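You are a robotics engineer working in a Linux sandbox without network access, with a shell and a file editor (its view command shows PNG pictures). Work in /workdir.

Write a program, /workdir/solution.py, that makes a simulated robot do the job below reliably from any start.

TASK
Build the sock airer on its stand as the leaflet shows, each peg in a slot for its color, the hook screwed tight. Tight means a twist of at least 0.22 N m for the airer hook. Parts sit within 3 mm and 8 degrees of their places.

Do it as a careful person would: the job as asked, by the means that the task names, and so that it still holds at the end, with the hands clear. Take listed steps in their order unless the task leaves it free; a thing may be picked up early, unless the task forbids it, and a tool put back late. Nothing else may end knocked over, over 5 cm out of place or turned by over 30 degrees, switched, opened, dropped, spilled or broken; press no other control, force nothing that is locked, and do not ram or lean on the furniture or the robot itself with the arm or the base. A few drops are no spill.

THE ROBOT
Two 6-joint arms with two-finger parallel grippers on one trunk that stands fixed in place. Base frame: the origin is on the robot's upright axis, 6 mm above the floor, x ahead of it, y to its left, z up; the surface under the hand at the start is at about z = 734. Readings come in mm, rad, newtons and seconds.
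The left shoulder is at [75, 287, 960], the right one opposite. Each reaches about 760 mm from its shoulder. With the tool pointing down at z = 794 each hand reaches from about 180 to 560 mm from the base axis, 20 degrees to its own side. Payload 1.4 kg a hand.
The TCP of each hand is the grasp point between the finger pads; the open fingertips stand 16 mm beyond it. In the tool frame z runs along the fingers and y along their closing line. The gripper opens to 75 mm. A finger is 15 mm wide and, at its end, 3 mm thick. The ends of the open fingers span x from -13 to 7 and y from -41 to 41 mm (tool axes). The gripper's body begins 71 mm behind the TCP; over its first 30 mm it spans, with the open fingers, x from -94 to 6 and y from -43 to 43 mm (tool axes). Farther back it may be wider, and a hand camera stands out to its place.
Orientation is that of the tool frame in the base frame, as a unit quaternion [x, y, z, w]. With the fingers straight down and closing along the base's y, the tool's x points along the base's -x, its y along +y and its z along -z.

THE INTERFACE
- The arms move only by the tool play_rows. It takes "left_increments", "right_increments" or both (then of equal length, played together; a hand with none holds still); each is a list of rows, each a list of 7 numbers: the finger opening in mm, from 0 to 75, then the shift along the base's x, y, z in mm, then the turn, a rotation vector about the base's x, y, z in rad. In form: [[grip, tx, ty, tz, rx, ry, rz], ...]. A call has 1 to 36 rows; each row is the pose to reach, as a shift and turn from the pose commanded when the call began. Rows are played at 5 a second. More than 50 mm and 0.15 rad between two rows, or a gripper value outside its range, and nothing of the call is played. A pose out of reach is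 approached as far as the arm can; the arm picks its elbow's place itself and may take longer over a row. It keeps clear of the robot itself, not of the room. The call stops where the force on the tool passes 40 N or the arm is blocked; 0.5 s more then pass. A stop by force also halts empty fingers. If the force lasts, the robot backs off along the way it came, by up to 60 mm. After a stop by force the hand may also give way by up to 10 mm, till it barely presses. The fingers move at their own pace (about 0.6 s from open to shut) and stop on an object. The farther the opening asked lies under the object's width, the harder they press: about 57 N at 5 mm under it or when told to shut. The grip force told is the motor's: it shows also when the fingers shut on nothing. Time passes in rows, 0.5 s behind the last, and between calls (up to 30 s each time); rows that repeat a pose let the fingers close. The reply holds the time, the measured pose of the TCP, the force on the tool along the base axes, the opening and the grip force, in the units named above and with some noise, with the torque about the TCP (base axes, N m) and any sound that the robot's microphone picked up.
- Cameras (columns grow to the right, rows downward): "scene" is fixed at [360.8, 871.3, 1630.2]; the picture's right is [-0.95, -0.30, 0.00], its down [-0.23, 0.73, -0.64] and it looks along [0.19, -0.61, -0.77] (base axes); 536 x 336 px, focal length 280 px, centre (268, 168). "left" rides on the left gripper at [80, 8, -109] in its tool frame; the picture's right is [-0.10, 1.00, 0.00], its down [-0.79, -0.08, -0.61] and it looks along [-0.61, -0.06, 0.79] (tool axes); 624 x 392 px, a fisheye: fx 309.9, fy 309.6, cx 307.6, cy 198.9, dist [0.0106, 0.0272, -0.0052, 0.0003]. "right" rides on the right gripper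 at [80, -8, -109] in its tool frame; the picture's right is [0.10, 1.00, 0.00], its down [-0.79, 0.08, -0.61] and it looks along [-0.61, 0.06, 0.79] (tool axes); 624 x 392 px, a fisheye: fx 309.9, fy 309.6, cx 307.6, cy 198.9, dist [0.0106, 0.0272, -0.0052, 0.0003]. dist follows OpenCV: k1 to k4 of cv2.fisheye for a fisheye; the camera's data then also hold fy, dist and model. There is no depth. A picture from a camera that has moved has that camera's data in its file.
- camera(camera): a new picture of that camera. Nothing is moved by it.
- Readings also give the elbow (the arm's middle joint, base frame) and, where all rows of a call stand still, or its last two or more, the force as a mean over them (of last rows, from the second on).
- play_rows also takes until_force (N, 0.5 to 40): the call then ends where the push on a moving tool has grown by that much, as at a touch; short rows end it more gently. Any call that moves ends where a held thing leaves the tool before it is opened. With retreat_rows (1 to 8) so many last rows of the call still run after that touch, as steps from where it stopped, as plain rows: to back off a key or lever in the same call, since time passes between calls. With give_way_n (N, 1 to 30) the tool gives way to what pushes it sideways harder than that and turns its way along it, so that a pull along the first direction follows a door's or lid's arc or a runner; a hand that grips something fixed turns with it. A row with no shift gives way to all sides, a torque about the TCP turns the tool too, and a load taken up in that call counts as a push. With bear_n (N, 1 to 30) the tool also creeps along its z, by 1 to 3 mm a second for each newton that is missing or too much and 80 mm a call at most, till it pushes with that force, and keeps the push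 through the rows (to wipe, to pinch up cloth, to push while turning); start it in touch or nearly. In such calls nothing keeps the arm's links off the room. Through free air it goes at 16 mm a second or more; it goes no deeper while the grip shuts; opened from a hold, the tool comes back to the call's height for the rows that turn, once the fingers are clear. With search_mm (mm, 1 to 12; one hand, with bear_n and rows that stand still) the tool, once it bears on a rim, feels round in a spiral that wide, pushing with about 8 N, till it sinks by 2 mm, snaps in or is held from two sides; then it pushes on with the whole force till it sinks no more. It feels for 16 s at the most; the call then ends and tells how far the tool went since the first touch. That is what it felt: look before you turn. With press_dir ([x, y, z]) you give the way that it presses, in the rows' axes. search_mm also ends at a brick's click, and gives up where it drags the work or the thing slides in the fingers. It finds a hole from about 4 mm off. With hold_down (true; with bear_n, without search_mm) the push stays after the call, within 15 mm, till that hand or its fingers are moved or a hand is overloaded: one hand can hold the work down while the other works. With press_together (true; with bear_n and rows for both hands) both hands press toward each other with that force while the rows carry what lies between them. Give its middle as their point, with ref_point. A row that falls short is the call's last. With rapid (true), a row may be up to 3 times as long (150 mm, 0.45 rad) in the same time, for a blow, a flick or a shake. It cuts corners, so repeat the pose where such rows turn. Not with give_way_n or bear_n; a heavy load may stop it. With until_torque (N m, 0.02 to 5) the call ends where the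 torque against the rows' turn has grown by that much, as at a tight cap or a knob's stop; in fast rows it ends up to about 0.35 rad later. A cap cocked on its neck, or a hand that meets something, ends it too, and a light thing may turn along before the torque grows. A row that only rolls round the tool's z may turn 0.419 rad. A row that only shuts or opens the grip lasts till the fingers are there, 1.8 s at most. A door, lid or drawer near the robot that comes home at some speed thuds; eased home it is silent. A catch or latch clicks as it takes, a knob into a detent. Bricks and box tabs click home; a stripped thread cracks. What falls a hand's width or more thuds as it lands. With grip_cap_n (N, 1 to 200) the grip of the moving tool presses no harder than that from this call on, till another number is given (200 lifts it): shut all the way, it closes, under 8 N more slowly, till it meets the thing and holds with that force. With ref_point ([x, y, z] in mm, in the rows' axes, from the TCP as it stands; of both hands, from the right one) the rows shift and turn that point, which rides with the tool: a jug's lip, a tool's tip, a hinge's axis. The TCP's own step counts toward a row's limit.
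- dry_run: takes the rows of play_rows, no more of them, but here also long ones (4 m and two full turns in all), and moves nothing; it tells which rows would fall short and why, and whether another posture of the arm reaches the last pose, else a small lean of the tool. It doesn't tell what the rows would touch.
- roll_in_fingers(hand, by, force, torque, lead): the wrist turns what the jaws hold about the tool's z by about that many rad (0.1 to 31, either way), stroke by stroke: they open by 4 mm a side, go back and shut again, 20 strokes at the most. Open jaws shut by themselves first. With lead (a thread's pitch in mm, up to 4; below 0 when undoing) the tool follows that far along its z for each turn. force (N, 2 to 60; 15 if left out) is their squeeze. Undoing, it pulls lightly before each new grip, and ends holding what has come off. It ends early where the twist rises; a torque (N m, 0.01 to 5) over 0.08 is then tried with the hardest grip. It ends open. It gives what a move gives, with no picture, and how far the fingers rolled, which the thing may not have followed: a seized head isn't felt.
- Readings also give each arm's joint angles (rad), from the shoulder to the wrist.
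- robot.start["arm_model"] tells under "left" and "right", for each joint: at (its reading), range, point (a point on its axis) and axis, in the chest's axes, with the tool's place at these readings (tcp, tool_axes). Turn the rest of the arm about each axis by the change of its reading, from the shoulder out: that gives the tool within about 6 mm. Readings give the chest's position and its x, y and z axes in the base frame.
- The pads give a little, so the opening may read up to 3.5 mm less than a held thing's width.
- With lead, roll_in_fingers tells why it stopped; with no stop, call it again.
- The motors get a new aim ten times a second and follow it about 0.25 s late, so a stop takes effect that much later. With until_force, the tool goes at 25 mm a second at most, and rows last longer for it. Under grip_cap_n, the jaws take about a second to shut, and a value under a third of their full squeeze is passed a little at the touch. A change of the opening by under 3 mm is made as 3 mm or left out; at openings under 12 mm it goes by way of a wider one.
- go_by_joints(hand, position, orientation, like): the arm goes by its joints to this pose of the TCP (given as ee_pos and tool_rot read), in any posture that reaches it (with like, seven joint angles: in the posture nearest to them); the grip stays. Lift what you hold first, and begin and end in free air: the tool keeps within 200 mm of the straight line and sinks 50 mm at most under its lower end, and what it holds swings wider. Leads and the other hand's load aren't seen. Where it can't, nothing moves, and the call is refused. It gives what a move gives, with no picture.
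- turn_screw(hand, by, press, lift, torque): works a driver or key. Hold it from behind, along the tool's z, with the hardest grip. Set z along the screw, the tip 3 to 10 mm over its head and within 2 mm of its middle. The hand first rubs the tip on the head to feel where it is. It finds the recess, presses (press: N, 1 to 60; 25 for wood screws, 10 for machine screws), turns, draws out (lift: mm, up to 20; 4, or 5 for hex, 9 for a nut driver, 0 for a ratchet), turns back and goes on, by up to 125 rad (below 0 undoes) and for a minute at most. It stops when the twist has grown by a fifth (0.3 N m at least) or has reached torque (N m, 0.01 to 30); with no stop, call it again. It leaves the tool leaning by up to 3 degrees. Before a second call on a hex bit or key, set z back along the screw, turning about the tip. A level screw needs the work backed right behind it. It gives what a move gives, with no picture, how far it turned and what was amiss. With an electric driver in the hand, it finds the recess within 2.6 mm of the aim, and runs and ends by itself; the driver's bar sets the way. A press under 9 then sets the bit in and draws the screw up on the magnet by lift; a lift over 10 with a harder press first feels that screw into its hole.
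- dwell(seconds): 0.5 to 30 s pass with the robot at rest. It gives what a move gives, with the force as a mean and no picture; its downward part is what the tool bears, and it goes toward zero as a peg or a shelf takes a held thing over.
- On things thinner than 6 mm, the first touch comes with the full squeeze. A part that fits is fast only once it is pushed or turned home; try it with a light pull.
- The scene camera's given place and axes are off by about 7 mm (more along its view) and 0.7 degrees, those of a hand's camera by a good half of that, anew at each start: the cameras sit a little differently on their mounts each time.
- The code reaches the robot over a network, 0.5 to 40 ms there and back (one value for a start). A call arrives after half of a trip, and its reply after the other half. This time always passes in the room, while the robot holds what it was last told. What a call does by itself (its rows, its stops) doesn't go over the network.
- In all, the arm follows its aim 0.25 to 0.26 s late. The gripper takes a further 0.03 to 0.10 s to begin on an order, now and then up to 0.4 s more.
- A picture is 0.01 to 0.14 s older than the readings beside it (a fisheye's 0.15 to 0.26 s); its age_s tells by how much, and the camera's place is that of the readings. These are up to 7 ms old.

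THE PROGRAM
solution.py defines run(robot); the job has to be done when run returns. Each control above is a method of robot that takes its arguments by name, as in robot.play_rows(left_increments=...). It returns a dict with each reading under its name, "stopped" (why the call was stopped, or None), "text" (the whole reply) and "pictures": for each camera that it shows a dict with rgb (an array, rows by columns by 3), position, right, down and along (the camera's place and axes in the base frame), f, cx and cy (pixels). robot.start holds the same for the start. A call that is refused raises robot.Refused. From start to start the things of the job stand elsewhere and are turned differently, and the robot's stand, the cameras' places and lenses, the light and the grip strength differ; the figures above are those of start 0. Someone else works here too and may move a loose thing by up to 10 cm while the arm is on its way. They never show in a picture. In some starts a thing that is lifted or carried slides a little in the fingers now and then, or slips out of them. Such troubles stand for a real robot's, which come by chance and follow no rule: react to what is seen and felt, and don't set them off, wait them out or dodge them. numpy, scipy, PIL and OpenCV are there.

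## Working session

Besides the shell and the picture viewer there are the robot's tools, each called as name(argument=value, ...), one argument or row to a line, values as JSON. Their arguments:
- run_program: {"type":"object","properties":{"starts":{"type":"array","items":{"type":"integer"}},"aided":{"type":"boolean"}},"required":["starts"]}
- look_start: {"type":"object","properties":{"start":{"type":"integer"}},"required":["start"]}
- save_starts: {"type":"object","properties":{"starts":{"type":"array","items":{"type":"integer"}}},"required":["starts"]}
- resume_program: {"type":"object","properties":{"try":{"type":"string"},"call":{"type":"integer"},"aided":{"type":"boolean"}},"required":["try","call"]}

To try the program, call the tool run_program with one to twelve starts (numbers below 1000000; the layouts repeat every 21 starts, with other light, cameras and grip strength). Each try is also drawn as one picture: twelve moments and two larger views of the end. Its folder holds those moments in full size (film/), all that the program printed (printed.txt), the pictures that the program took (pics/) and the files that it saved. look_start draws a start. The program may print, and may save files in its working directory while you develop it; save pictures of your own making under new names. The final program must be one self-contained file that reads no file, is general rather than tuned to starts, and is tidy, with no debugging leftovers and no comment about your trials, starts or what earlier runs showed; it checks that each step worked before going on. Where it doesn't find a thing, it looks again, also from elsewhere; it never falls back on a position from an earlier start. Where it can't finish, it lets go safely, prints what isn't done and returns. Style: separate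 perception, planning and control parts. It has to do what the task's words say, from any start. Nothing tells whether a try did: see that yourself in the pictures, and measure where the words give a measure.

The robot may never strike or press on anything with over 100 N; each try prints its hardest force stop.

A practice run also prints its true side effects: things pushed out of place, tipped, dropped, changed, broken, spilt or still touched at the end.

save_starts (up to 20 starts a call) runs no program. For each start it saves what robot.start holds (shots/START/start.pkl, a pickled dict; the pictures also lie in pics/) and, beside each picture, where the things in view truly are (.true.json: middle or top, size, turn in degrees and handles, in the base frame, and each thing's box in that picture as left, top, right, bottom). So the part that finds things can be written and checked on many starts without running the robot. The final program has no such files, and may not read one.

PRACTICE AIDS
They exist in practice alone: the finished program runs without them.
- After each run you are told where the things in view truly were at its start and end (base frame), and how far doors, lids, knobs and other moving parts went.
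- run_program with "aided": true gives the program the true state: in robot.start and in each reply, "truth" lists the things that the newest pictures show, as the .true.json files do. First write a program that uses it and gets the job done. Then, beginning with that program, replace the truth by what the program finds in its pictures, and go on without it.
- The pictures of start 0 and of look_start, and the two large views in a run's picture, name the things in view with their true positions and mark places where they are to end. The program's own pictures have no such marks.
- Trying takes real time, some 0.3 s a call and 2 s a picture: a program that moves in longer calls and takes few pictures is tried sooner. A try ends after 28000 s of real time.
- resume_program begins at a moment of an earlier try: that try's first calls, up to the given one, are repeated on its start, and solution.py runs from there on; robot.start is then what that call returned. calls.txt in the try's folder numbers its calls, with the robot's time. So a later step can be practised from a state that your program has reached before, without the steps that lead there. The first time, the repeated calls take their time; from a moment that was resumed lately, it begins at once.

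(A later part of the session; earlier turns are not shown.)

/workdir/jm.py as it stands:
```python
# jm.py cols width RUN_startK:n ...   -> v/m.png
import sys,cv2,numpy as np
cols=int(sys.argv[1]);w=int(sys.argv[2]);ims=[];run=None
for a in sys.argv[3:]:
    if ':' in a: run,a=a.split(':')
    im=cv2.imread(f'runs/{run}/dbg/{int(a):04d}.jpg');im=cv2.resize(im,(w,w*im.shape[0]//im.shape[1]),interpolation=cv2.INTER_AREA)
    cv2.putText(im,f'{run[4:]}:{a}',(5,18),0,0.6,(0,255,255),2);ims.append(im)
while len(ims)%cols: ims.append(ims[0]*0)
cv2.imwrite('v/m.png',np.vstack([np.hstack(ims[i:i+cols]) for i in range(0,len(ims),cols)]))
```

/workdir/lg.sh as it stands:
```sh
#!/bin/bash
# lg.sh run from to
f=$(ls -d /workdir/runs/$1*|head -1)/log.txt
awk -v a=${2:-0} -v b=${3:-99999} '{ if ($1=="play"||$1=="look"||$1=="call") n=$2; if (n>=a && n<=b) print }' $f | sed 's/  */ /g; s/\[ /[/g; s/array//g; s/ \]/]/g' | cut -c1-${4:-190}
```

View /workdir/v/m.png

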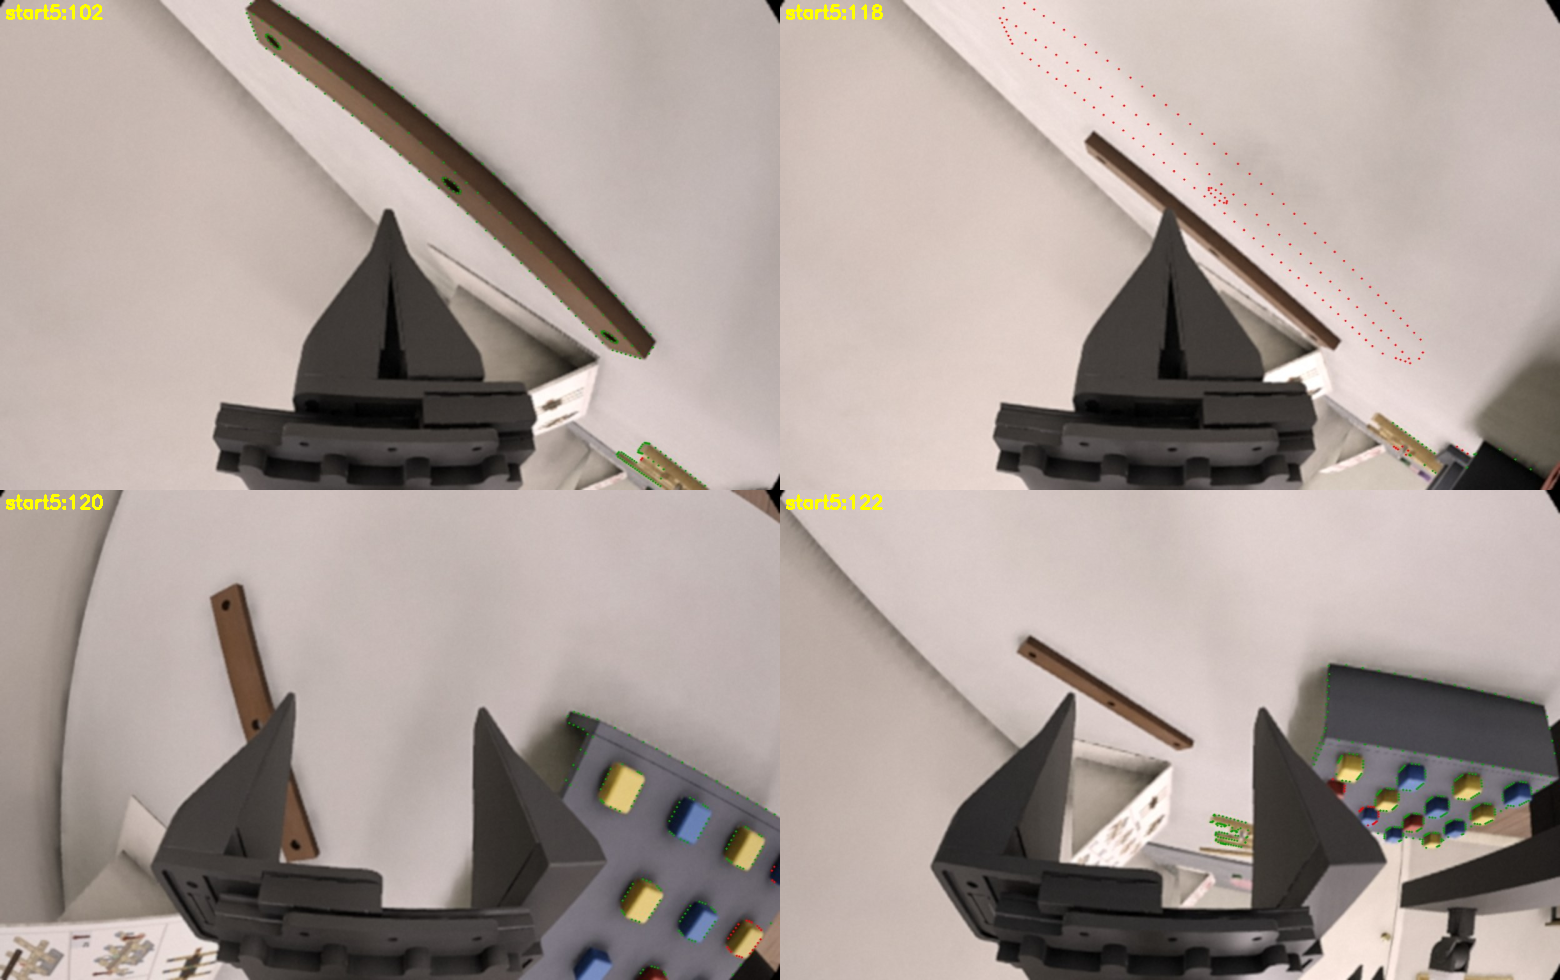

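```bash
cd /workdir && ./lg.sh 043_start11 62 120 130 | grep -v truth | head -75
```

```text
 look 62 r 0.95 
PRINT 62 Done: looking round
route hook inf []
route hook inf []
 play 63 32 15.3s tool [175.3 -551.8 1026.8] f [0. 0.1 0.5] tw 0.02/0.03 F [0.6 -1.2 0.] gap 75.0 
 play 64 33 42.8s tool [594.2 21.9 804.6] f [-0.6 0.3 0.5] tw -0.08/-0.01 F [-2.3 1.7 1.1] gap 0.0 
 look 65 l 0.94 hook:58/0.79/33/0.76 d1.0
 play 66 1 1.0s tool [595.1 20. 797.] f [-0.6 0.1 0.3] tw -0.03/-0.02 F [-2.7 1.4 0.5] gap 0.0 
 play 67 1 0.8s tool [595.1 18.3 789.6] f [-0. -0.2 -0.5] tw -0.04/-0.03 F [3.1 -1. -0.9] gap 0.0 
 play 68 1 0.7s tool [594.8 17.5 784.2] f [0.4 -0.7 -1.] tw -0.02/-0.00 F [-1.3 0.3 -0.3] gap 0.0 
 play 69 1 0.7s tool [595.5 17.9 782.7] f [0.7 -0.7 -1.1] tw -0.02/-0.01 F [-2.5 1. 0.8] gap 0.0 
 play 70 1 0.7s tool [595.4 17.4 780.4] f [1. -1.1 -1.6] tw -0.02/-0.01 F [-1.4 1.2 0.4] gap 0.0 
 play 71 1 0.8s tool [597.7 15.7 780.4] f [0.4 -0.9 -1.9] tw -0.01/-0.07 F [6.1 -3. -1.4] gap 0.0 
 play 72 1 0.8s tool [597.6 16.1 779.3] f [-0.1 -0.2 -1.3] tw -0.01/0.01 F [2.1 -0.6 0.6] gap 0.0 
 play 73 1 0.8s tool [599.7 14.4 777.6] f [0.2 -0.4 -1.7] tw -0.01/0.04 F [-5.5 2.3 2.] gap 0.0 
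 play 74 6 1.7s tool [554.6 49.2 756.] f [-0.8 1. 0.8] tw -0.07/-0.01 F [4.8 -1.6 -0.3] gap 0.0 
 play 75 1 0.7s tool [555.8 51.8 755.5] f [-0.2 0.4 -1.] tw -0.05/0.03 F [-0.5 -0.1 0.8] gap 0.0 
 play 76 5 1.5s tool [554.9 51.7 786.] f [-0.4 0.5 0.8] tw 0.04/-0.02 F [0.3 0.7 -0.7] gap 0.0 
 look 77 l 0.85 
 play 78 30 7.3s tool [166.2 537.4 1023.8] f [-0.3 0. 1.4] tw 0.01/-0.00 F [1.3 2.8 1.1] gap 0.0 
 play 79 32 31.5s tool [519.1 37.9 870.5] f [0.3 0.4 -0.9] tw -0.04/-0.02 F [-4.2 -3. -0.4] gap 75.0 
 look 80 r 0.77 
 play 82 43 10.3s tool [493.5 -70.5 852.7] f [1.2 0.7 -0.8] tw 0.02/0.01 F [0.3 0.8 1.1] gap 75.0 
 look 83 r 0.92 
PRINT 83 Trying again: the hook did not stay where it was put
 play 84 12 3.6s tool [511.8 23.3 908.8] f [-0. 0. 0.2] tw -0.03/-0.00 F [2.2 2.4 0.8] gap 75.0 
 look 85 r 0.94 
 play 86 18 4.4s tool [530.7 -59.7 868.6] f [0.2 0.4 -0.4] tw -0.05/-0.04 F [0.3 0.5 0.7] gap 75.0 
 look 87 r 0.89 
 play 88 29 6.6s tool [176.4 -553.7 1027.] f [-0.2 0.1 -0.2] tw -0.06/0.02 F [1.9 -1.4 1.1] gap 75.0 
 play 89 32 38.7s tool [421.1 40.9 859.8] f [0.8 -0.5 -0.4] tw -0.10/0.02 F [0.8 -1. 1.1] gap 75.0 
 look 90 l 0.92 
 play 91 35 7.7s tool [477.3 150.5 859.7] f [-1.1 0.5 0.7] tw -0.04/-0.03 F [0.1 -0.6 2.4] gap 75.0 
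 look 92 l 0.93 
route hook inf []
route hook 13.1 [('left', '55', 'w27', ([4.6, 12.5, 16.8]), ([626. , 185.4, 737.5]), np.float64(0.37214156641319385)), ('left', '3
slide [-65. -112.6 0.]
 play 93 31 15.7s tool [585.4 25.1 807.] f [-0. 0.1 -0.6] tw 0.01/-0.01 F [1.7 -1. -0.3] gap 0.0 
 look 94 l 0.92 hook:63/0.87/34/0.91 d4.3
 play 95 1 0.9s tool [585.6 23.7 800.] f [0. 0.1 -0.8] tw -0.08/0.04 F [0. 0.6 0.7] gap 0.0 
 play 96 1 0.7s tool [584.8 23.1 788.4] f [0.7 -0.3 -0.8] tw -0.05/0.01 F [-1.5 1.4 1.2] gap 0.0 
 play 97 1 0.8s tool [586.3 22.1 782.2] f [0.1 0.1 -0.5] tw 0.01/-0.04 F [6. -2.3 -0.9] gap 0.0 
 play 98 1 0.7s tool [586.5 22.8 781.2] f [0.2 0. -0.6] tw -0.03/-0.02 F [-0.1 1.4 0.5] gap 0.0 
 play 99 1 0.7s tool [586.7 22.7 781.1] f [0.6 -0.3 -1.6] tw -0.03/-0.03 F [1.3 -0.1 1.9] gap 0.0 
 play 100 1 0.7s tool [586.9 21.3 780.8] f [0.6 -0.3 -1.4] tw -0.01/0.02 F [-6. 3.3 1.] gap 0.0 
 play 101 1 0.8s tool [586.7 20.9 779.7] f [0.6 -0.4 -1.9] tw -0.03/-0.00 F [1. -1.7 1.7] gap 0.0 
 play 102 1 0.7s tool [586.9 21. 779.9] f [0.2 -0.2 -1.7] tw -0.02/0.01 F [3.1 -2.2 2.2] gap 0.0 
 play 103 1 0.7s tool [586.7 20.9 780.5] f [0.4 -0.2 -2.1] tw -0.02/-0.00 F [0.9 -0.7 1.6] gap 0.0 
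 play 104 1 0.8s tool [587.2 20.9 779.6] f [0.7 -0.4 -2.3] tw -0.02/0.04 F [-6.5 2.9 3.3] gap 0.0 
 play 105 1 0.7s tool [588.7 19.1 779.7] f [0.3 -0.2 -2.6] tw -0.00/-0.00 F [3.4 -1.7 4.8] gap 0.0 
 play 106 1 0.7s tool [589.1 18.3 779.9] f [0. -0. -2.8] tw 0.04/-0.03 F [3.7 -2.4 4.2] gap 0.0 
 play 107 1 0.7s tool [588.6 19. 779.7] f [-0.3 0.3 -2.8] tw -0.03/-0.04 F [3.6 -1.9 3.8] gap 0.0 
 play 108 1 0.8s tool [587.5 20.6 779.1] f [-0.1 0.2 -3.2] tw -0.02/-0.02 F [2.2 -0.9 4.2] gap 0.0 
 play 109 1 0.7s tool [587.5 20.6 779.2] f [0.3 -0.1 -3.7] tw -0.03/-0.00 F [-0.7 0.3 4.9] gap 0.0 
 play 110 14 3.3s tool [508.9 -82.1 754.9] f [-0.9 -0.2 0.2] tw 0.05/0.02 F [-5.9 4.8 0.4] gap 0.0 
 play 111 1 0.7s tool [509.6 -81.5 754.8] f [-0.3 -0. -1.6] tw -0.00/-0.00 F [-2.2 0.9 0.2] gap 0.0 
 play 112 5 1.5s tool [508.8 -81.6 782.7] f [-0.4 0.5 1.7] tw -0.03/0.03 F [-0.3 1.5 -0.1] gap 0.0 
 look 113 l 0.95 
 play 114 5 2.2s tool [436.4 -73.4 854.7] f [-0.1 0.4 1.] tw -0.07/0.02 F [1.7 -1.6 0.5] gap 75.0 
 look 115 l 0.94 
 play 117 37 8.7s tool [166.7 541. 1022.7] f [0.4 -0.2 0.1] tw 0.01/-0.00 F [0.5 0.8 0.8] gap 75.0 
 play 118 33 65.0s tool [489.4 -55.4 864.5] f [0.4 0.3 0.3] tw 0.05/-0.03 F [-1.2 -0.6 0.2] gap 75.0 
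 look 119 r 0.89 
PRINT 119 Trying again: the hook did not stay where it was put
 play 120 29 7.5s tool [447.9 -23.9 885.4] f [0.2 0. -0.4] tw -0.06/-0.01 F [2.3 2.1 0.2] gap 75.0 
```

```bash
cd /workdir && python3 jm.py 3 530 043_start11:65 77 94 113 90 92; python3 -c "
import cv2,numpy as np
a=cv2.imread('v/m.png');import glob
b=cv2.imread(sorted(glob.glob('runs/043_start11/pics/*scene.png'))[0]);b=cv2.resize(b[40:300,100:500],(1590,1033),interpolation=cv2.INTER_CUBIC)[200:900]
cv2.imwrite('v/m.png',np.vstack([a,b]))"
```

```text
(no output)
```

View /workdir/v/m.png

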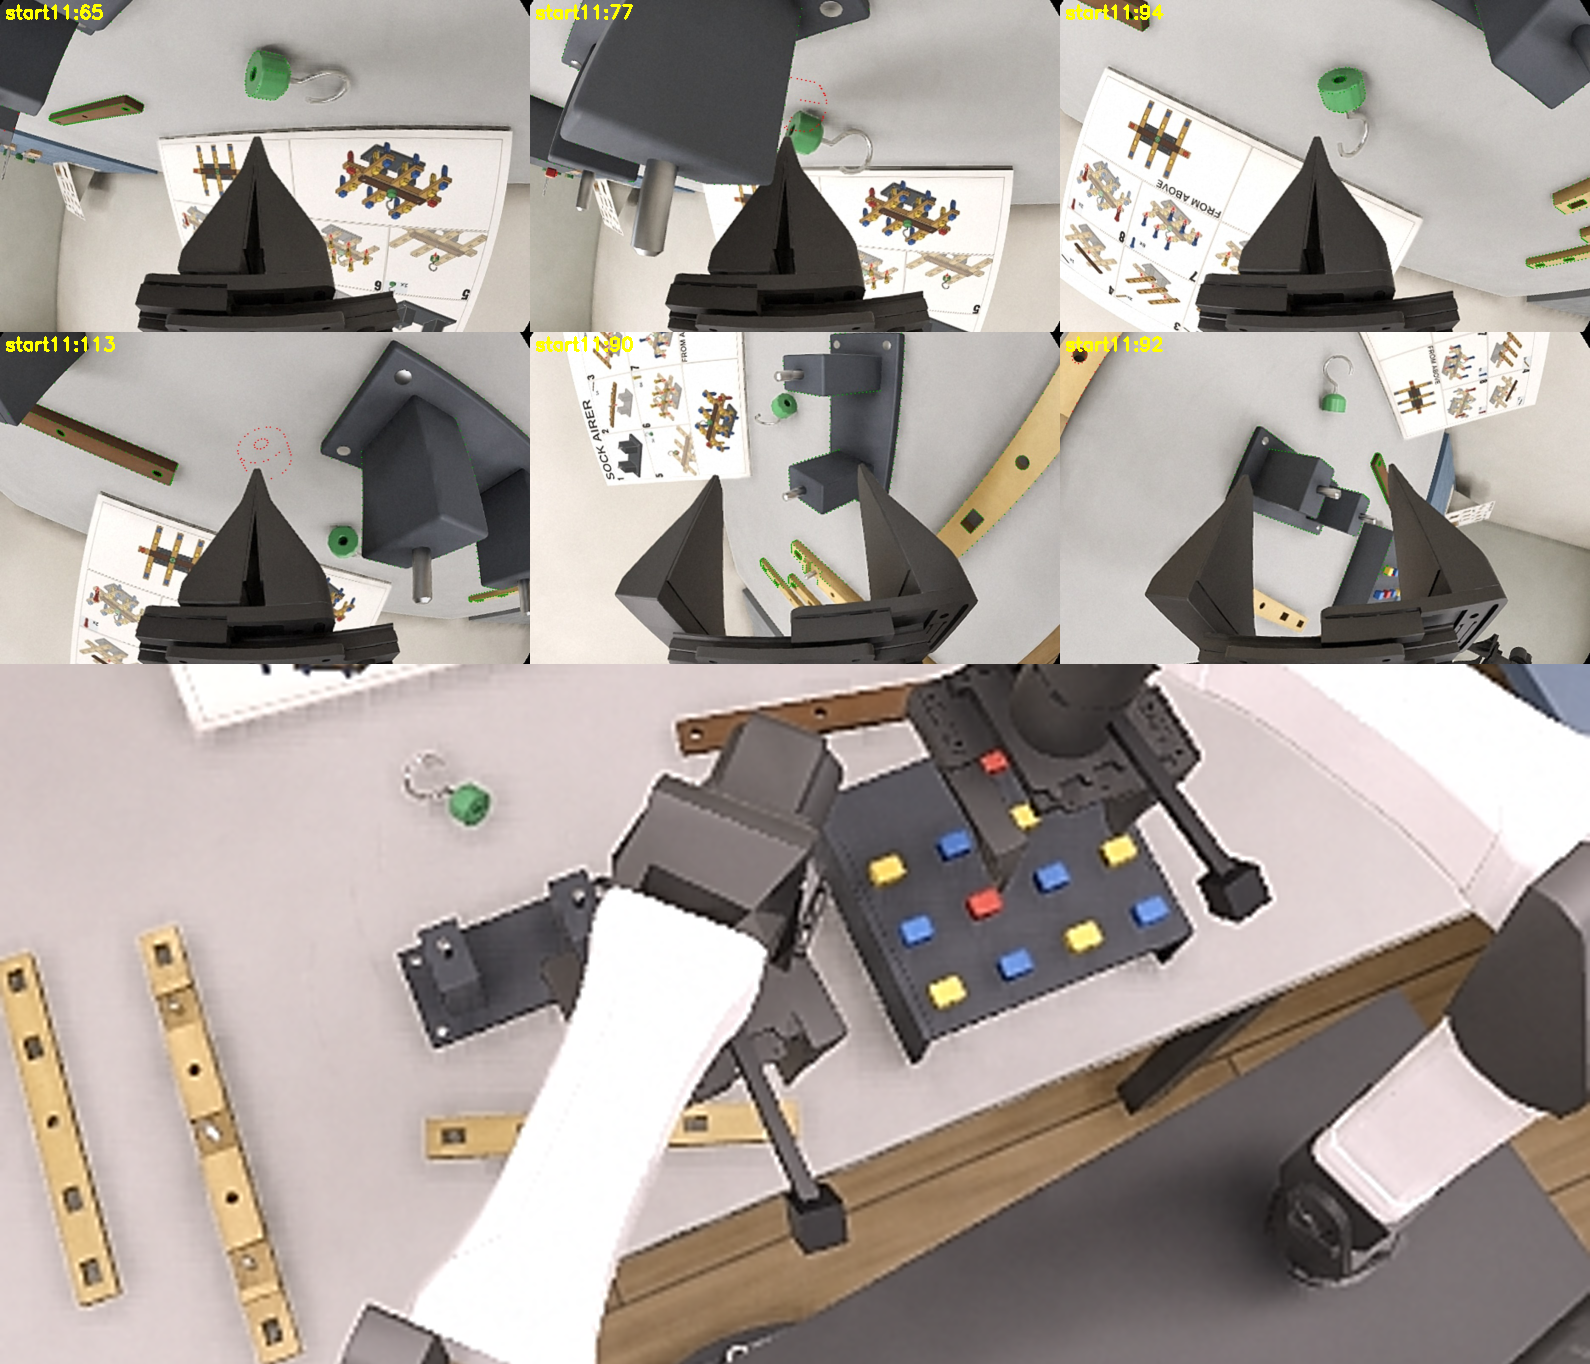

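```bash
cd /workdir && grep PRINT runs/043_start9/log.txt | head -24; grep -n "call [0-9]" runs/043_start9/log.txt | head -8 | cut -c1-250
```

```text
PRINT 60 Done: looking round
PRINT 111 Done: clearing the site
PRINT 114 Trying again: the spine is not where it was
PRINT 157 Done: the spine on the stand
PRINT 251 Done: the cross bars
PRINT 283 Done: the cover strip
PRINT 494 Done: the hook screwed tight
PRINT 529 Trying again: the peg is not where it was
PRINT 577 Trying again: the peg did not stay where it was put
PRINT 706 Leaving a slot for later: the peg is not to be found
PRINT 738 Trying again: the peg did not stay where it was put
PRINT 873 Leaving a slot for later: the peg is not to be found
PRINT 913 Trying again: the peg did not stay where it was put
PRINT 1047 Leaving a slot for later: the peg is not to be found
PRINT 1100 Trying again: the peg did not stay where it was put
PRINT 1248 Trying again: the peg did not stay where it was put
PRINT 1296 Trying again: the peg did not stay where it was put
PRINT 1339 Trying again: the peg did not stay where it was put
PRINT 1376 Trying again: the peg did not stay where it was put
PRINT 1460 Trying again: the peg did not stay where it was put
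PRINT 1503 Trying again: the peg did not stay where it was put
PRINT 1546 Trying again: the peg did not stay where it was put
PRINT 1588 Trying again: the peg did not stay where it was put
PRINT 1626 Trying again: the peg did not stay where it was put
615:  call 482 play_rows stopped in row 7 (left hand): the torque grew by the amount asked; the commanded pose is now the measured one stopped in row 7 (left hand): the torque grew by the amount asked; the commanded pose is now the measured one
626:  call 488 play_rows stopped in row 13 (left hand): the torque grew by the amount asked; the commanded pose is now the measured one stopped in row 13 (left hand): the torque grew by the amount asked; the commanded pose is now the measured one
6090:  call 4571 play_rows None heard: thud
6092:  call 4572 play_rows None heard: thud
6817:  call 5097 play_rows None right hand out of reach, approached as far as the arm can: row 15 (row 15: the arm would meet the robot's body; short by 9.0 mm and 0.052 rad)
8098:  call 6011 play_rows None heard: thud, thud
8107:  call 6017 play_rows None heard: thud
8112:  call 6019 play_rows None heard: thud, thud
```

```bash
cd /workdir && cat src/k_scout.py
```

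```text
# =============================================================================
# The scout: moves the cameras about and keeps the model of the world up to date.
# =============================================================================

TABLE_GUESS = 734.0
UNSEEN_HEIGHT = 115.0
WORK_RADIUS = 800.0
ON_TABLE = sigmas(4, 4, 0.15, 0.2, 0.05, 1.5)
ROLLED_ABOUT = sigmas(2, 2, 2, 3, 5, 8)
IN_SLOT = sigmas(0.6, 0.6, 0.15, 0.8, 0.8, 1.5)
SEATED = sigmas(0.5, 0.5, 1.0, 1.0, 1.0, 1.5)
PROUD = sigmas(2, 1.5, 3, 4, 6, 4)
ANYHOW = sigmas(5, 5, 5, 12, 6, 6)
RINGS_OF_VIEWS = (({'left': (-45, -15, 15, 45, 75, 105), 'right': (35, 5, -25, -55)}, 330, 1040, 10),
                  ({'left': (90, 65, 40, 15, -10, -35), 'right': (25, 0, -25, -50)}, 500, 1010, 28))


class Scout:
    def __init__(self, robot):
        self.robot = robot
        self.world = world = World(robot.start, TABLE_GUESS)
        self.hands = {world.arms[side]: Hand(robot, world, side) for side in HANDS}
        self.rack, self.stand = world.declare('rack', RACK), world.declare('stand', STAND)
        self.spine, self.cover, self.hook = (world.declare(*what) for what in (('spine', SPINE), ('cover strip', COVER), ('hook', HOOK)))
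        self.bars = [world.declare('cross bar', BAR) for _ in range(3)]
        self.pegs = [world.declare('peg', PEGS[colour]) for _, colour in RACK_SLOTS]
        self.strips = [self.cover, self.spine, *self.bars]
        self.parked, self.mishaps = set(), []
        self.top = self.table_top = None

    # ----- what is where

    def knows(self, body):
        return body in self.world.bodies

    def slots(self):
        """Every slot that can take a peg now: its parent, its pose there, and the colour that belongs in it."""
        slots = [(self.rack, pose(slot), None) for slot, _ in RACK_SLOTS]
        for side in (-1, 1) if self.hook.parent is self.spine else ():
            slots += [(bar, pose((side * x, 0, BAR_HEIGHT)), colour) for bar in self.bars for x, colour in ((INNER_SLOT, YELLOW), (OUTER_SLOT, BLUE))]
            slots.append((self.spine, pose((side * END_SLOT, 0, SPINE_HEIGHT)), RED))
        return slots

    def peg_in(self, parent, slot):
        return next((peg for peg in filter(self.knows, self.pegs) if peg.parent is parent and norm((peg.local - slot)[:2, 3]) < 22), None)

    def slot_of(self, peg):
        return min((slot for parent, slot, _ in self.slots() if parent is peg.parent), key=lambda slot: norm((peg.local - slot)[:2, 3]))

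    def pride(self, peg):
        """How far a peg stands proud of its slot."""
        return (peg.local - self.slot_of(peg))[2, 3]

    @staticmethod
    def places_in(parent, slot):
        """Candidates for a peg in a slot, right down or standing proud."""
        proud = [slot @ pose(r=rot(Y * lean * DEG)) @ pose(Z * height) for height in range(7, 55, 7) for lean in (0, -12, 12)[:1 + 2 * (height > 20)]]
        return [(0, parent, slot, SEATED)] + [(-0.1, parent, place, PROUD) for place in proud]

    def bench(self):
        """The stand's pose, turned so that its y points away from the robot."""
        t = self.world.pose_of(self.stand)
        return t if t[:2, 1] @ t[:2, 3] > 0 else t @ flat_pose((0, 0, 0), math.pi)

    # ----- getting about

    def easel(self):
        """A box for the leaflet, which leans back behind the stand and behind whatever lies there."""
        bench, foot = self.bench(), 175.0
        for shape, t, scale in (self.world.solid(body) for body in self.world.bodies if body.parent is None):
            points = apply(inv(bench) @ t, shape_balls(shape, scale)[:, :3])
            foot = max(foot, points[np.abs(points[:, 0]) < 330, 1].max(initial=0) + 25)
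        return bench @ pose((0, foot, 0), rot(-X * 25 * DEG)) @ pose((0, 100, 200)), np.array([300.0, 100.0, 200.0])

    def space(self, without=(), extra=()):
        world = self.world
        solids = [world.solid(body) for body in world.bodies if body not in without and not isinstance(body.root.parent, Arm)]
        if not self.knows(self.stand):
            return Space(world.table + UNSEEN_HEIGHT, solids)
        return Space(world.table, [*solids, *extra], (TRUNK, self.easel()), self.mishaps)

    def balls(self, hand):
        balls = gripper_balls(max(hand.gap, hand.grip), hand.arm.sign)
        if hand.held:
            balls = np.r_[balls, carried(shape_balls(hand.held.shape, self.world.scale), hand.held.local)]
        return balls

    def go(self, hand, q):
        self.make_room_for(hand)
        self.travel(hand, q)

    def travel(self, hand, q):
        way = find_way(hand.arm, hand.q, q, self.space(), self.balls(hand))
        if not way:
            raise Trouble('there is no free way')
        hand.travel(way)

    def park(self, hand):
        if hand not in self.parked:
            self.travel(hand, posture_at(hand.arm, 65 * DEG, 270, 1030, 8 * DEG))
            self.parked.add(hand)

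    def make_room_for(self, hand):
        for other in self.hands.values():
            if other is not hand:
                self.park(other)
        self.parked.discard(hand)

    def look(self, hand):
        view = hand.look()
        self.world.arrive(view)
        return view

    def observe(self, hand, *bodies, without=None):
        """Fits the model to a new picture; tells whether these bodies show as they should."""
        world, view = self.world, self.look(hand)
        before = best = world.save()
        best_share, supports = 0.35, {}
        for reaches in ((7, 3.5, 2), (16, 9, 4, 2), (36, 24, 14, 7, 3.5, 2)):
            view.support = {}
            if reaches[0] > 20:
                world.doubt(view.arm)
            world.fit(view, [body for body in world.bodies if body not in (hand.held, without)], reaches)
            share = Support.pooled(view.support.values()).share
            share += 0.1 * (all(view.support.get(body, Support()).good for body in bodies) - 1)
            if share > best_share + 0.05:
                best, best_share, supports = world.save(), share, view.support
            world.restore(before)
            if best_share > 0.72 and all(supports.get(body, Support()).good for body in bodies):
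                break
        world.restore(best)
        view.support, hand.view = supports, view
        return all(supports.get(body, Support()).good for body in bodies)

    def look_from(self, hand, q):
        self.go(hand, q)
        return self.look(hand)

    def look_at(self, hand, point, distance, roll=None):
        space, balls = self.space(), self.balls(hand)
        for q in viewpoints(hand.arm, hand.lens, point, distance, roll):
            if space.clearance(hand.arm.true_tool(q), balls) > 30:
                return self.look_from(hand, q)
        return None

    def look_around(self, point, count, distance=220):
        """Views of a point from places that lie well apart."""
        world, space, options, views = self.world, self.space(), [], []
        solids = [world.solid(body) for body in world.bodies]
        for hand in self.hands.values():
            postures = viewpoints(hand.arm, hand.lens, point, distance)
            for q in postures[::1 + len(postures) // 200]:
                tool = hand.arm.true_tool(q)
                away = apply(tool, hand.arm.mount()[:3, 3]) - point
                if space.clearance(tool, self.balls(hand)) > 35 and tool[2, 3] > world.table + UNSEEN_HEIGHT:
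                    hidden = (cast(solids, point + away, unit(ring(20, 0, 5) - away))[0] < norm(away) - 30).mean()
                    options.append((norm(away) / distance + 2 * hidden, hand, q, unit(away)))
        chosen = []
        for _ in range(min(count, len(options))):
            chosen.append(min(options, key=lambda one: one[0] + 5 * sum(max(0, 0.75 - norm(one[3] - other[3])) for other in chosen)))
        for _, hand, q, _ in sorted(chosen, key=lambda one: one[1] in self.parked):
            hand.grip = hand.grip if hand.held else FULL_GAP
            self.go(hand, q)
            self.observe(hand)
            views.append(hand.view)
        return views

    # ----- the first look round

    def sight_rack(self, view):
        world = self.world
        found = find_rack(view.picture, world.camera(view), world.table)
        if found:
            place, caps, pixels = found
            if not self.knows(self.rack):
                world.attach(self.rack, None, place, sigmas(40, 40, 0.15, 0.05, 0.05, 10))
                for peg, (slot, _) in zip(self.pegs, RACK_SLOTS):
                    world.attach(peg, self.rack, pose(slot), IN_SLOT)
            world.fit_points(view, self.rack, caps, pixels, 2.0)
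            world.fit(view)

    def calibrate(self):
        """Learns each arm's errors from its own fingers and from the rack, seen in several postures."""
        world, hands = self.world, list(self.hands.values())[::-1]
        views = [self.look(hand) for hand in hands]
        for view in views:
            world.fit_fingers(view)
        for view in views:
            if not self.knows(self.rack):
                self.sight_rack(view)
        for azimuth, hand in itertools.product((-15, -45, 15, 45), hands):
            if not self.knows(self.rack):
                self.sight_rack(self.look_from(hand, posture_at(hand.arm, azimuth * DEG, 320, 1030, 15 * DEG)))
        if not self.knows(self.rack):
            raise Trouble('the peg rack is not in sight')
        for hand in hands:
            for roll, distance in ((0, 330), (-80, 250), (-35, 360), (35, 240), (80, 310)):
                view = self.look_at(hand, apply(world.pose_of(self.rack), Z * RACK_SIZE[2]), distance, roll * DEG)
                if view:
                    self.sight_rack(view)
                    views.append(view)
        return views

    def sweep(self, azimuths, radius, height, pitch):
        views = []
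        for hand in self.hands.values():
            for azimuth in azimuths[hand.side]:
                views.append(self.look_from(hand, posture_at(hand.arm, azimuth * DEG, radius, height, pitch * DEG)))
                self.world.fit(views[-1])
        return views

    def survey(self):
        world, loose = self.world, [*self.strips, self.hook]
        views = self.calibrate()
        for ring_of_views in RINGS_OF_VIEWS:
            views += self.sweep(*ring_of_views)
            self.search([self.stand], views)
            if self.knows(self.stand):
                self.search(loose, views)
                world.start_over()
                for view in views[:2]:
                    world.fit_fingers(view)
                for view in views:
                    world.arrive(view)
                    world.fit(view)
                self.search(loose, views)
                if all(map(self.knows, loose)):
                    break
        if not self.knows(self.stand):
            raise Trouble('the stand is not in sight')
        world.anchor(self.stand)
        self.map_table(views, loose)
        for hand in self.hands.values():
            self.polish(hand)

    def polish(self, hand):
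        """Looks at the stand from the postures in which the arm's model is least sure."""
        world, arm = self.world, hand.arm
        options = viewpoints(arm, hand.lens, apply(world.pose_of(self.stand), Z * POST_TOP / 2), 170, least_elbow=0.45)
        options = options[np.linspace(0, len(options) - 1, min(len(options), 150)).astype(int)]
        options = options[self.space().clearance(arm.true_tool(options), self.balls(hand)) > 45]
        for _ in range(min(len(options), 3)):
            note('unsure', max(world.uncertainty(arm, q) for q in options))
            self.go(hand, max(options, key=lambda q: world.uncertainty(arm, q)))
            self.observe(hand)

    def map_table(self, views, loose):
        """Finds the part of the table that things can be put on: it looks bare and lies about the kit."""
        world, bench = self.world, self.bench()
        self.top = TopView([Sight.of(world, view, loose) for view in views], world.table + 5)
        for body in filter(self.knows, loose):
            self.top.cover_up(*world.solid(body))
        kit = np.vstack([apply(t, shape_balls(shape, scale)[:, :3]) for shape, t, scale in map(world.solid, world.bodies)])
        kit = apply(inv(bench), kit)
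        about = self.top.region(apply(bench, corners(kit.min(0) - (200, 60, 0), np.maximum(kit.max(0) + (200, 15, 0), 130))))
        _, patches = cv2.connectedComponents((about & (cv2.blur(self.top.maps[None], (3, 3)) > 0.45)).astype(np.uint8))
        self.table_top = patches == np.bincount(patches[patches > 0]).argmax()

    # ----- finding what has no place

    def best_views(self, body, views, count=3):
        world = self.world
        solid, solids = world.solid(body), [world.solid(other) for other in world.bodies]

        def worth(view):
            camera = world.camera(view)
            away = camera[:3, 3] - solid[1][:3, 3]
            return len(view.picture.predict_edges(camera, solid, solids).point) * away[2] / norm(away) ** 2

        return sorted(views, key=worth)[::-1][:count]

    def try_place(self, body, parent, local, sigma, views):
        """Puts a body at a supposed place and tells how well the pictures bear that out."""
        world = self.world
        world.attach(body, parent, local, sigma)
        supports = []
        for view in self.best_views(body, views):
            world.arrive(view)
            world.fit(view, [body])
            supports.append(view.support.pop(body, Support()))
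        return Support.pooled(supports)

    def adopt_best(self, body, candidates, views, enough=np.inf):
        """Of (score, parent, pose, sigma) candidates, keeps the best that the pictures bear out."""
        world = self.world
        before = best = world.save()
        best_score = -np.inf
        for score, *place in candidates:
            support = self.try_place(body, *place, views)
            if support.good and score + support.share > best_score:
                best_score, best = score + support.share, world.save()
            world.restore(before)
            if best_score >= enough:
                break
        world.restore(best)
        return best is not before

    def search(self, bodies, views):
        world, top = self.world, None
        bodies = [body for body in bodies if not self.knows(body)]
        sights = [Sight.of(world, view) for view in views] if bodies else []
        for body in bodies:
            if body is self.hook:
                for spot, witnesses in spots_of(sights, world.table + 14, GREEN, (15, 40)):
                    if norm(spot - self.bench()[:3, 3]) < WORK_RADIUS and self.adopt_best(body, (
                            (score, None, place, ROLLED_ABOUT) for score, place in hook_poses(spot, witnesses, world.table, world.scale)), views):
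                        break
            elif body in self.pegs:
                near = [(parent, slot) for parent, slot, _ in self.slots()
                        if norm(world.placed(parent, slot)[:2, 3] - body.last_place[:2]) < 25 and not self.peg_in(parent, slot)]
                self.adopt_best(body, [place for slot in near for place in self.places_in(*slot)], views)
            else:
                top = top or TopView(sights, world.table + 8)
                places = top.matches(body.shape.material[0], *(world.scale * (body.shape.high - body.shape.low)[:2]))
                if self.adopt_best(body, ((0, None, place, ON_TABLE) for place in places), views, enough=0):
                    top.cover_up(*world.solid(body))

    def placing(self, body, t):
        """The parent, pose and sigma for a body that has been made out at this pose."""
        world = self.world
        if body.shape in (BAR, COVER) and t[2, 2] < 0:
            t = t @ pose(Z * body.shape.high[2] * world.scale, rot(X * math.pi))
        for parent, slot, _ in self.slots() if body in self.pegs and t[2, 2] > UPRIGHT else ():
            mouth = apply(inv(t), world.placed(parent, slot)[:3, 3])
            if norm(mouth[:2]) < 7 and -PEG_REACH < mouth[2] < 6:
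                return parent, world.local_to(parent, t), PROUD
        return None, world.local_to(None, t), ANYHOW

    def track_down(self, body, views):
        """Takes a closer look at each trace of a body that may lie anyhow and on anything."""
        world, area = self.world, self.top.region(self.top.xy[self.table_top])
        for trace in Traces(world, views, body.shape, self.top, area).clouds()[:3]:
            near = self.look_around(trace.mean(0), 4, 200 + 100 * (body in self.strips))
            traces = Traces(world, near, body.shape, self.top, area)
            cloud = next((cloud for cloud in traces.clouds() if np.linalg.norm(cloud - trace.mean(0), axis=1).min() < 60), trace)
            if body is self.hook:
                spot = cloud.mean(0)
                floor, witnesses = max(world.table, spot[2] - KNOB_RADIUS), [(Sight.of(world, view, world.bodies), spot) for view in near]
                found = [(score, shifted(t, Z * floor)) for score, t in hook_poses(spot, witnesses, floor, world.scale)]
            else:
                found = traces.poses(cloud)
            note('trace', len(trace), trace.mean(0), len(cloud), [('%.2f' % score, t[:3, 3], t[2, :3]) for score, t in found])
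            if self.adopt_best(body, [(score, *self.placing(body, t)) for score, t in found], near):
                return

    def find(self, body):
        """Looks for a body that has no place: first where it was last, then all over the table."""
        views, rings = [], list(RINGS_OF_VIEWS)
        while not self.knows(body):
            if not views and body.last_place is not None:
                views = self.look_around(np.r_[body.last_place[:2], self.world.table + 30], 4, 280)
            elif rings:
                views += self.sweep(*rings.pop(0))
            else:
                raise Stuck(f'the {body.name} is not to be found')
            views = views or self.sweep(*rings.pop(0))
            self.search([body], views)
            if not self.knows(body):
                self.track_down(body, views)
```

```bash
cd /workdir && ./lg.sh 043_start9 520 580 200 | grep -v "^ play" | cut -c1-220 | head -60
```

```text
left -1.5 at 11.9 N
 look 527 l 0.89 cross:37/0.78/17/0.71 d0.6
 truth peg[-6.2 2.2 -1.3] spine[-6.7 2.7 0.] cross[-6.8 2.7 0.2] cross[-7.4 3.3 -0.2] cross[-6.7 3.4 0.] cover[-7.2 3.5 -0.2] rackpegs[-5.7 2.3 -1.8]
seat [-0. 1. 34.9 3.3 0.1 -2.7]
 look 529 l BAD 0.79 peg:45/0.16/30/0.17 d2.2
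 truth spine[-6.7 3.1 -0.3] cross[-7. 3. -0.2] cross[-7.4 3.7 -0.3] cross[-6.9 3.7 -0.4] cover[-7.2 3.8 -0.5] rackpegs[-5.7 2.2 -1.8]
PRINT 529 Trying again: the peg is not where it was
 look 531 l 0.72 cover:108/0.55/24/0.92 d0.6 hook:40/0.47/21/0.24 d0.6
 truth spine[-6.7 3.4 -0.3] cross[-6.9 3.2 -0.1] cross[-7.4 4. -0.2] cross[-7. 3.8 -0.2] cover[-7.1 4. -0.5] rackpegs[-5.7 2.3 -1.8]
 look 534 r 0.84 
 truth spine[-6.8 2.7 -0.7] cross[-7.1 2.7 -0.4] cross[-7.7 3.7 -0.4] cross[-7.2 3.3 -0.5] cover[-7.3 3.6 -0.8] rackpegs[-5.7 2.2 -1.8]
 look 536 r 0.84 
 truth spine[-6.9 2.6 -0.9] cross[-7.3 2.6 -0.6] cross[-7.8 3.5 -0.6] cross[-7.3 3.3 -0.6] cover[-7.4 3.4 -1.] rackpegs[-5.7 2.2 -1.8]
 look 538 r 0.84 cross:48/0.67/6/0.00 d5.8
 truth spine[-6.9 2.6 -1.] cross[-7.2 2.6 -0.7] cross[-7.7 3.5 -0.7] cross[-7.3 3.2 -0.8] cover[-7.3 3.4 -1.1] rackpegs[-5.7 2.3 -1.8]
route peg 2.6 [('left', '24', 'w17', ([-5.7, 0. , 20.1]), ([536.6, 89.5, 848.5]), 0.0)]
 look 541 l BAD 0.88 peg:6/0.17/6/0.17 d1.0
 truth spine[-6.9 2.6 -0.9] cross[-7.2 2.6 -0.7] cross[-7.7 3.5 -0.7] cross[-7.3 3.2 -0.8] cover[-7.4 3.4 -1.1] peg[-7.5 2.1 -1.4] rackpegs[-5.7 2.3 -1.8]
 look 545 l BAD 0.75 cross:32/0.59/15/0.13 d1.3 cover:144/0.54/25/0.84 d1.3 peg:12/0.58/7/0.43 d1.0
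 truth spine[-6.9 2.6 -0.9] cross[-7.2 2.6 -0.7] cross[-7.7 3.5 -0.7] cross[-7.3 3.2 -0.8] cover[-7.3 3.4 -1.1] peg[-7.6 2.2 -2.2] rackpegs[-5.7 2.3 -1.8]
 look 551 l 0.00 
 truth peg*[-2. 3.5 -0.2] rackpegs[-5.7 2.3 -1.8]
 grip False 0.0 px [0. 0. 0. 0. 0. 0.]
 look 553 l BAD 0.00 
 truth peg*[-7.9 2.4 0.2] rackpegs[-5.7 2.3 -1.8]
 grip False 0.0 px [0. 0. 0. 0. 0. 0.]
 look 555 l BAD 0.00 
 truth peg*[-7.8 2.2 -0.7] rackpegs[-5.7 2.3 -1.8]
 grip False 0.0 px [0. 0. 0. 0. 0. 0.]
entry -35.1 [-5.4 2.8]
wiggled at 17.2 to 17.8
wiggled at 16.1 to 17.7
left 11.3 at 22.8 N
 look 572 l BAD 0.00 
 truth spine[8.1 0.6 -19.9] cross[5.8 0.6 -19.7] cross[5.3 0.5 -19.7] cross[6.7 0.2 -20.8] cover[10.7 0.4 -19.1] rackpegs[-5.7 2.3 -1.8]
 look 574 l 0.00 
 truth rackpegs[-5.7 2.3 -1.8]
 look 577 r 0.00 
 truth rackpegs[-5.7 2.3 -1.8]
PRINT 577 Trying again: the peg did not stay where it was put
 look 579 r 0.00 
 truth rackpegs[-5.7 2.3 -1.8]
```

```bash
cd /workdir && ./lg.sh 043_start9 504 552 200 | grep -v "^ truth" | cut -c1-150 | grep -v "53[0-8] "; python3 jm.py 3 530 043_start9:527 529 531 541 545 551
```

```text
 play 504 19 4.7s tool [526.3 86. 946.6] f [0.1 0.3 0.9] tw 0.01/0.01 F [6.3 -2.2 2.1] gap 16.1 
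 look 505 l 0.93 cross:48/0.85/12/0.83 d2.7
 grip True 0.3 px [0.7 0.1 1. -0.3 -1.2 0.]
 play 506 2 1.2s tool [528.9 89.7 939.3] f [-0.1 0.2 0.7] tw -0.02/-0.00 F [6.6 -3.5 1.2] gap 16.1 
 look 507 l 0.92 cross:42/0.71/4/0.50 d1.9
 grip True 5.9 px [6.6 0.2 -6.5 -0.5 -9.5 0.3]
 play 508 1 5.5s tool [535. 88.5 940.8] f [-0.4 0.2 -0.2] tw -0.01/0.02 F [-3.4 2. -1.5] gap 16.1 
 play 509 1 0.8s tool [534.1 89.6 931.3] f [-0.6 0.3 0.6] tw -0.01/-0.01 F [-4.5 2.1 -2.7] gap 16.1 
 play 510 1 0.9s tool [534.9 88. 930.7] f [-0. 0.2 -0.5] tw 0.00/0.02 F [4.2 -2.2 3.] gap 16.1 
 play 511 1 0.7s tool [535.6 89.2 930.] f [-0.4 0.2 -0.5] tw 0.02/-0.03 F [0.7 1. 0.6] gap 16.1 
 play 512 1 0.7s tool [536.4 89. 930.] f [-0.1 -0.1 -1.4] tw 0.02/-0.00 F [-0.9 0.2 0.9] gap 16.1 
 play 513 1 0.8s tool [537. 89.4 929.9] f [0.1 -0.2 -2.1] tw 0.03/0.02 F [-1.3 1. 1.4] gap 16.1 
 play 514 1 0.7s tool [537. 89.3 929.8] f [0.4 -0.5 -3.1] tw 0.06/-0.01 F [-1.9 0.6 1.3] gap 16.1 
 play 515 1 0.7s tool [537. 89.3 929.8] f [0.4 -0.4 -3.] tw 0.04/0.02 F [-1.2 1.4 2.6] gap 16.1 
 play 516 6 1.7s tool [537.1 89.1 914.1] f [0.4 -0.4 -2.] tw -0.01/0.01 F [0.6 0.4 0.8] gap 16.1 
entry -11.6 [1.3 0.3]
 play 517 3 1.1s tool [541. 88.3 911.] f [0.9 -0.6 -4.3] tw -0.05/-0.03 F [-1.5 1.1 3.2] gap 16.1 
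 play 518 3 1.2s tool [538.6 89.1 901.4] f [-0.1 -0.1 -4.3] tw 0.00/-0.03 F [-1.7 1.2 3.5] gap 16.1 
 play 519 3 1.1s tool [537.9 89.1 891.8] f [1. -0.3 -5.3] tw -0.03/-0.04 F [2.4 -1.3 5.5] gap 16.1 
 play 520 3 1.3s tool [534.7 88.6 875.8] f [0.1 0.1 -3.8] tw -0.02/0.02 F [-5. 1.8 3.] gap 16.1 
 play 521 4 1.5s tool [534.2 89.2 866.8] f [1.3 -0.2 -4.6] tw -0.01/-0.04 F [4.4 -3.4 6.3] gap 16.1 
 play 522 4 1.3s tool [533.6 89.5 861.8] f [2.2 -0.5 -7.7] tw -0.02/0.01 F [-4.7 3. 7.8] gap 16.1 
 play 523 5 1.6s tool [533.5 89.5 860.5] f [2.5 -0.6 -11.9] tw -0.00/-0.03 F [-0.9 -0.8 11.9] gap 16.1 
left -1.5 at 11.9 N
 play 524 4 1.3s tool [534.2 89.1 864.8] f [0.4 -0.1 -2.1] tw -0.00/0.03 F [-3.8 2.3 -0.5] gap 16.1 
 play 525 3 1.1s tool [534. 88.9 864.8] f [0.4 -0. -2.] tw -0.02/-0.02 F [-3.5 1.2 0.3] gap 27.9 
 play 526 4 1.3s tool [534.8 88.6 896.8] f [-0.2 0. -0.5] tw 0.02/-0.02 F [-2.6 1.4 -1.8] gap 28.1 
 look 527 l 0.89 cross:37/0.78/17/0.71 d0.6
seat [-0. 1. 34.9 3.3 0.1 -2.7]
 play 528 7 3.3s tool [529.9 95.5 933.8] f [-0.3 0.4 1.2] tw 0.00/-0.01 F [-4.5 0.6 -2.4] gap 0.0 
 look 529 l BAD 0.79 peg:45/0.16/30/0.17 d2.2
PRINT 529 Trying again: the peg is not where it was
route peg 2.6 [('left', '24', 'w17', ([-5.7, 0. , 20.1]), ([536.6, 89.5, 848.5]), 0.0)]
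 play 539 27 9.1s tool [171.7 -537.4 1023.1] f [-0.1 0.7 4.3] tw -0.02/0.02 F [1. 0.8 -0.5] gap 75.0 
 play 540 28 31.9s tool [530.4 92.2 902.1] f [0.1 0.1 -0.2] tw -0.03/-0.00 F [-5.6 2.2 -2.] gap 28.2 
 look 541 l BAD 0.88 peg:6/0.17/6/0.17 d1.0
 play 542 3 2.8s tool [530.8 91.2 879.3] f [0.1 0. -0.2] tw -0.03/0.07 F [-5.5 3.1 -1.2] gap 28.2 
 play 543 1 0.8s tool [533.4 90.1 882.3] f [0.1 -0. -0.5] tw -0.01/0.03 F [-3.1 1.9 -0.3] gap 28.2 
 play 544 2 0.9s tool [531.9 90.8 870.8] f [0.4 -0.2 -0.8] tw -0.03/-0.01 F [2.1 -1.8 0.6] gap 28.2 
 look 545 l BAD 0.75 cross:32/0.59/15/0.13 d1.3 cover:144/0.54/25/0.84 d1.3 peg:12/0.58/7/0.43 d1.0
 play 546 1 1.6s tool [533.3 89.1 864.3] f [-0.4 0.2 0.5] tw 0.01/-0.01 F [1.1 -1.4 1.7] gap 28.2 
 play 547 1 0.8s tool [533. 90. 865.7] f [-0.5 0.3 0.9] tw 0.01/0.01 F [1. 0.6 -0.8] gap 28.2 
 play 548 1 0.7s tool [532.9 89.6 865.9] f [-0.6 0.3 1.3] tw 0.01/0.01 F [0.8 0. -0.4] gap 28.2 
 play 549 3 1.3s tool [532.8 89.6 865.9] f [-0.6 0.2 1.3] tw -0.00/0.04 F [0.9 -1. -0.1] gap 16.1 
 play 550 10 2.5s tool [535.3 91.5 940.3] f [-2.1 0.3 4.6] tw 0.08/0.01 F [-6.1 3.1 -6.4] gap 16.1 
 look 551 l 0.00 
 grip False 0.0 px [0. 0. 0. 0. 0. 0.]
 play 552 2 6.4s tool [529.1 93.9 931.1] f [-1.4 0.2 5.1] tw 0.04/0.02 F [6.7 -2.8 -2.2] gap 16.1 
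```

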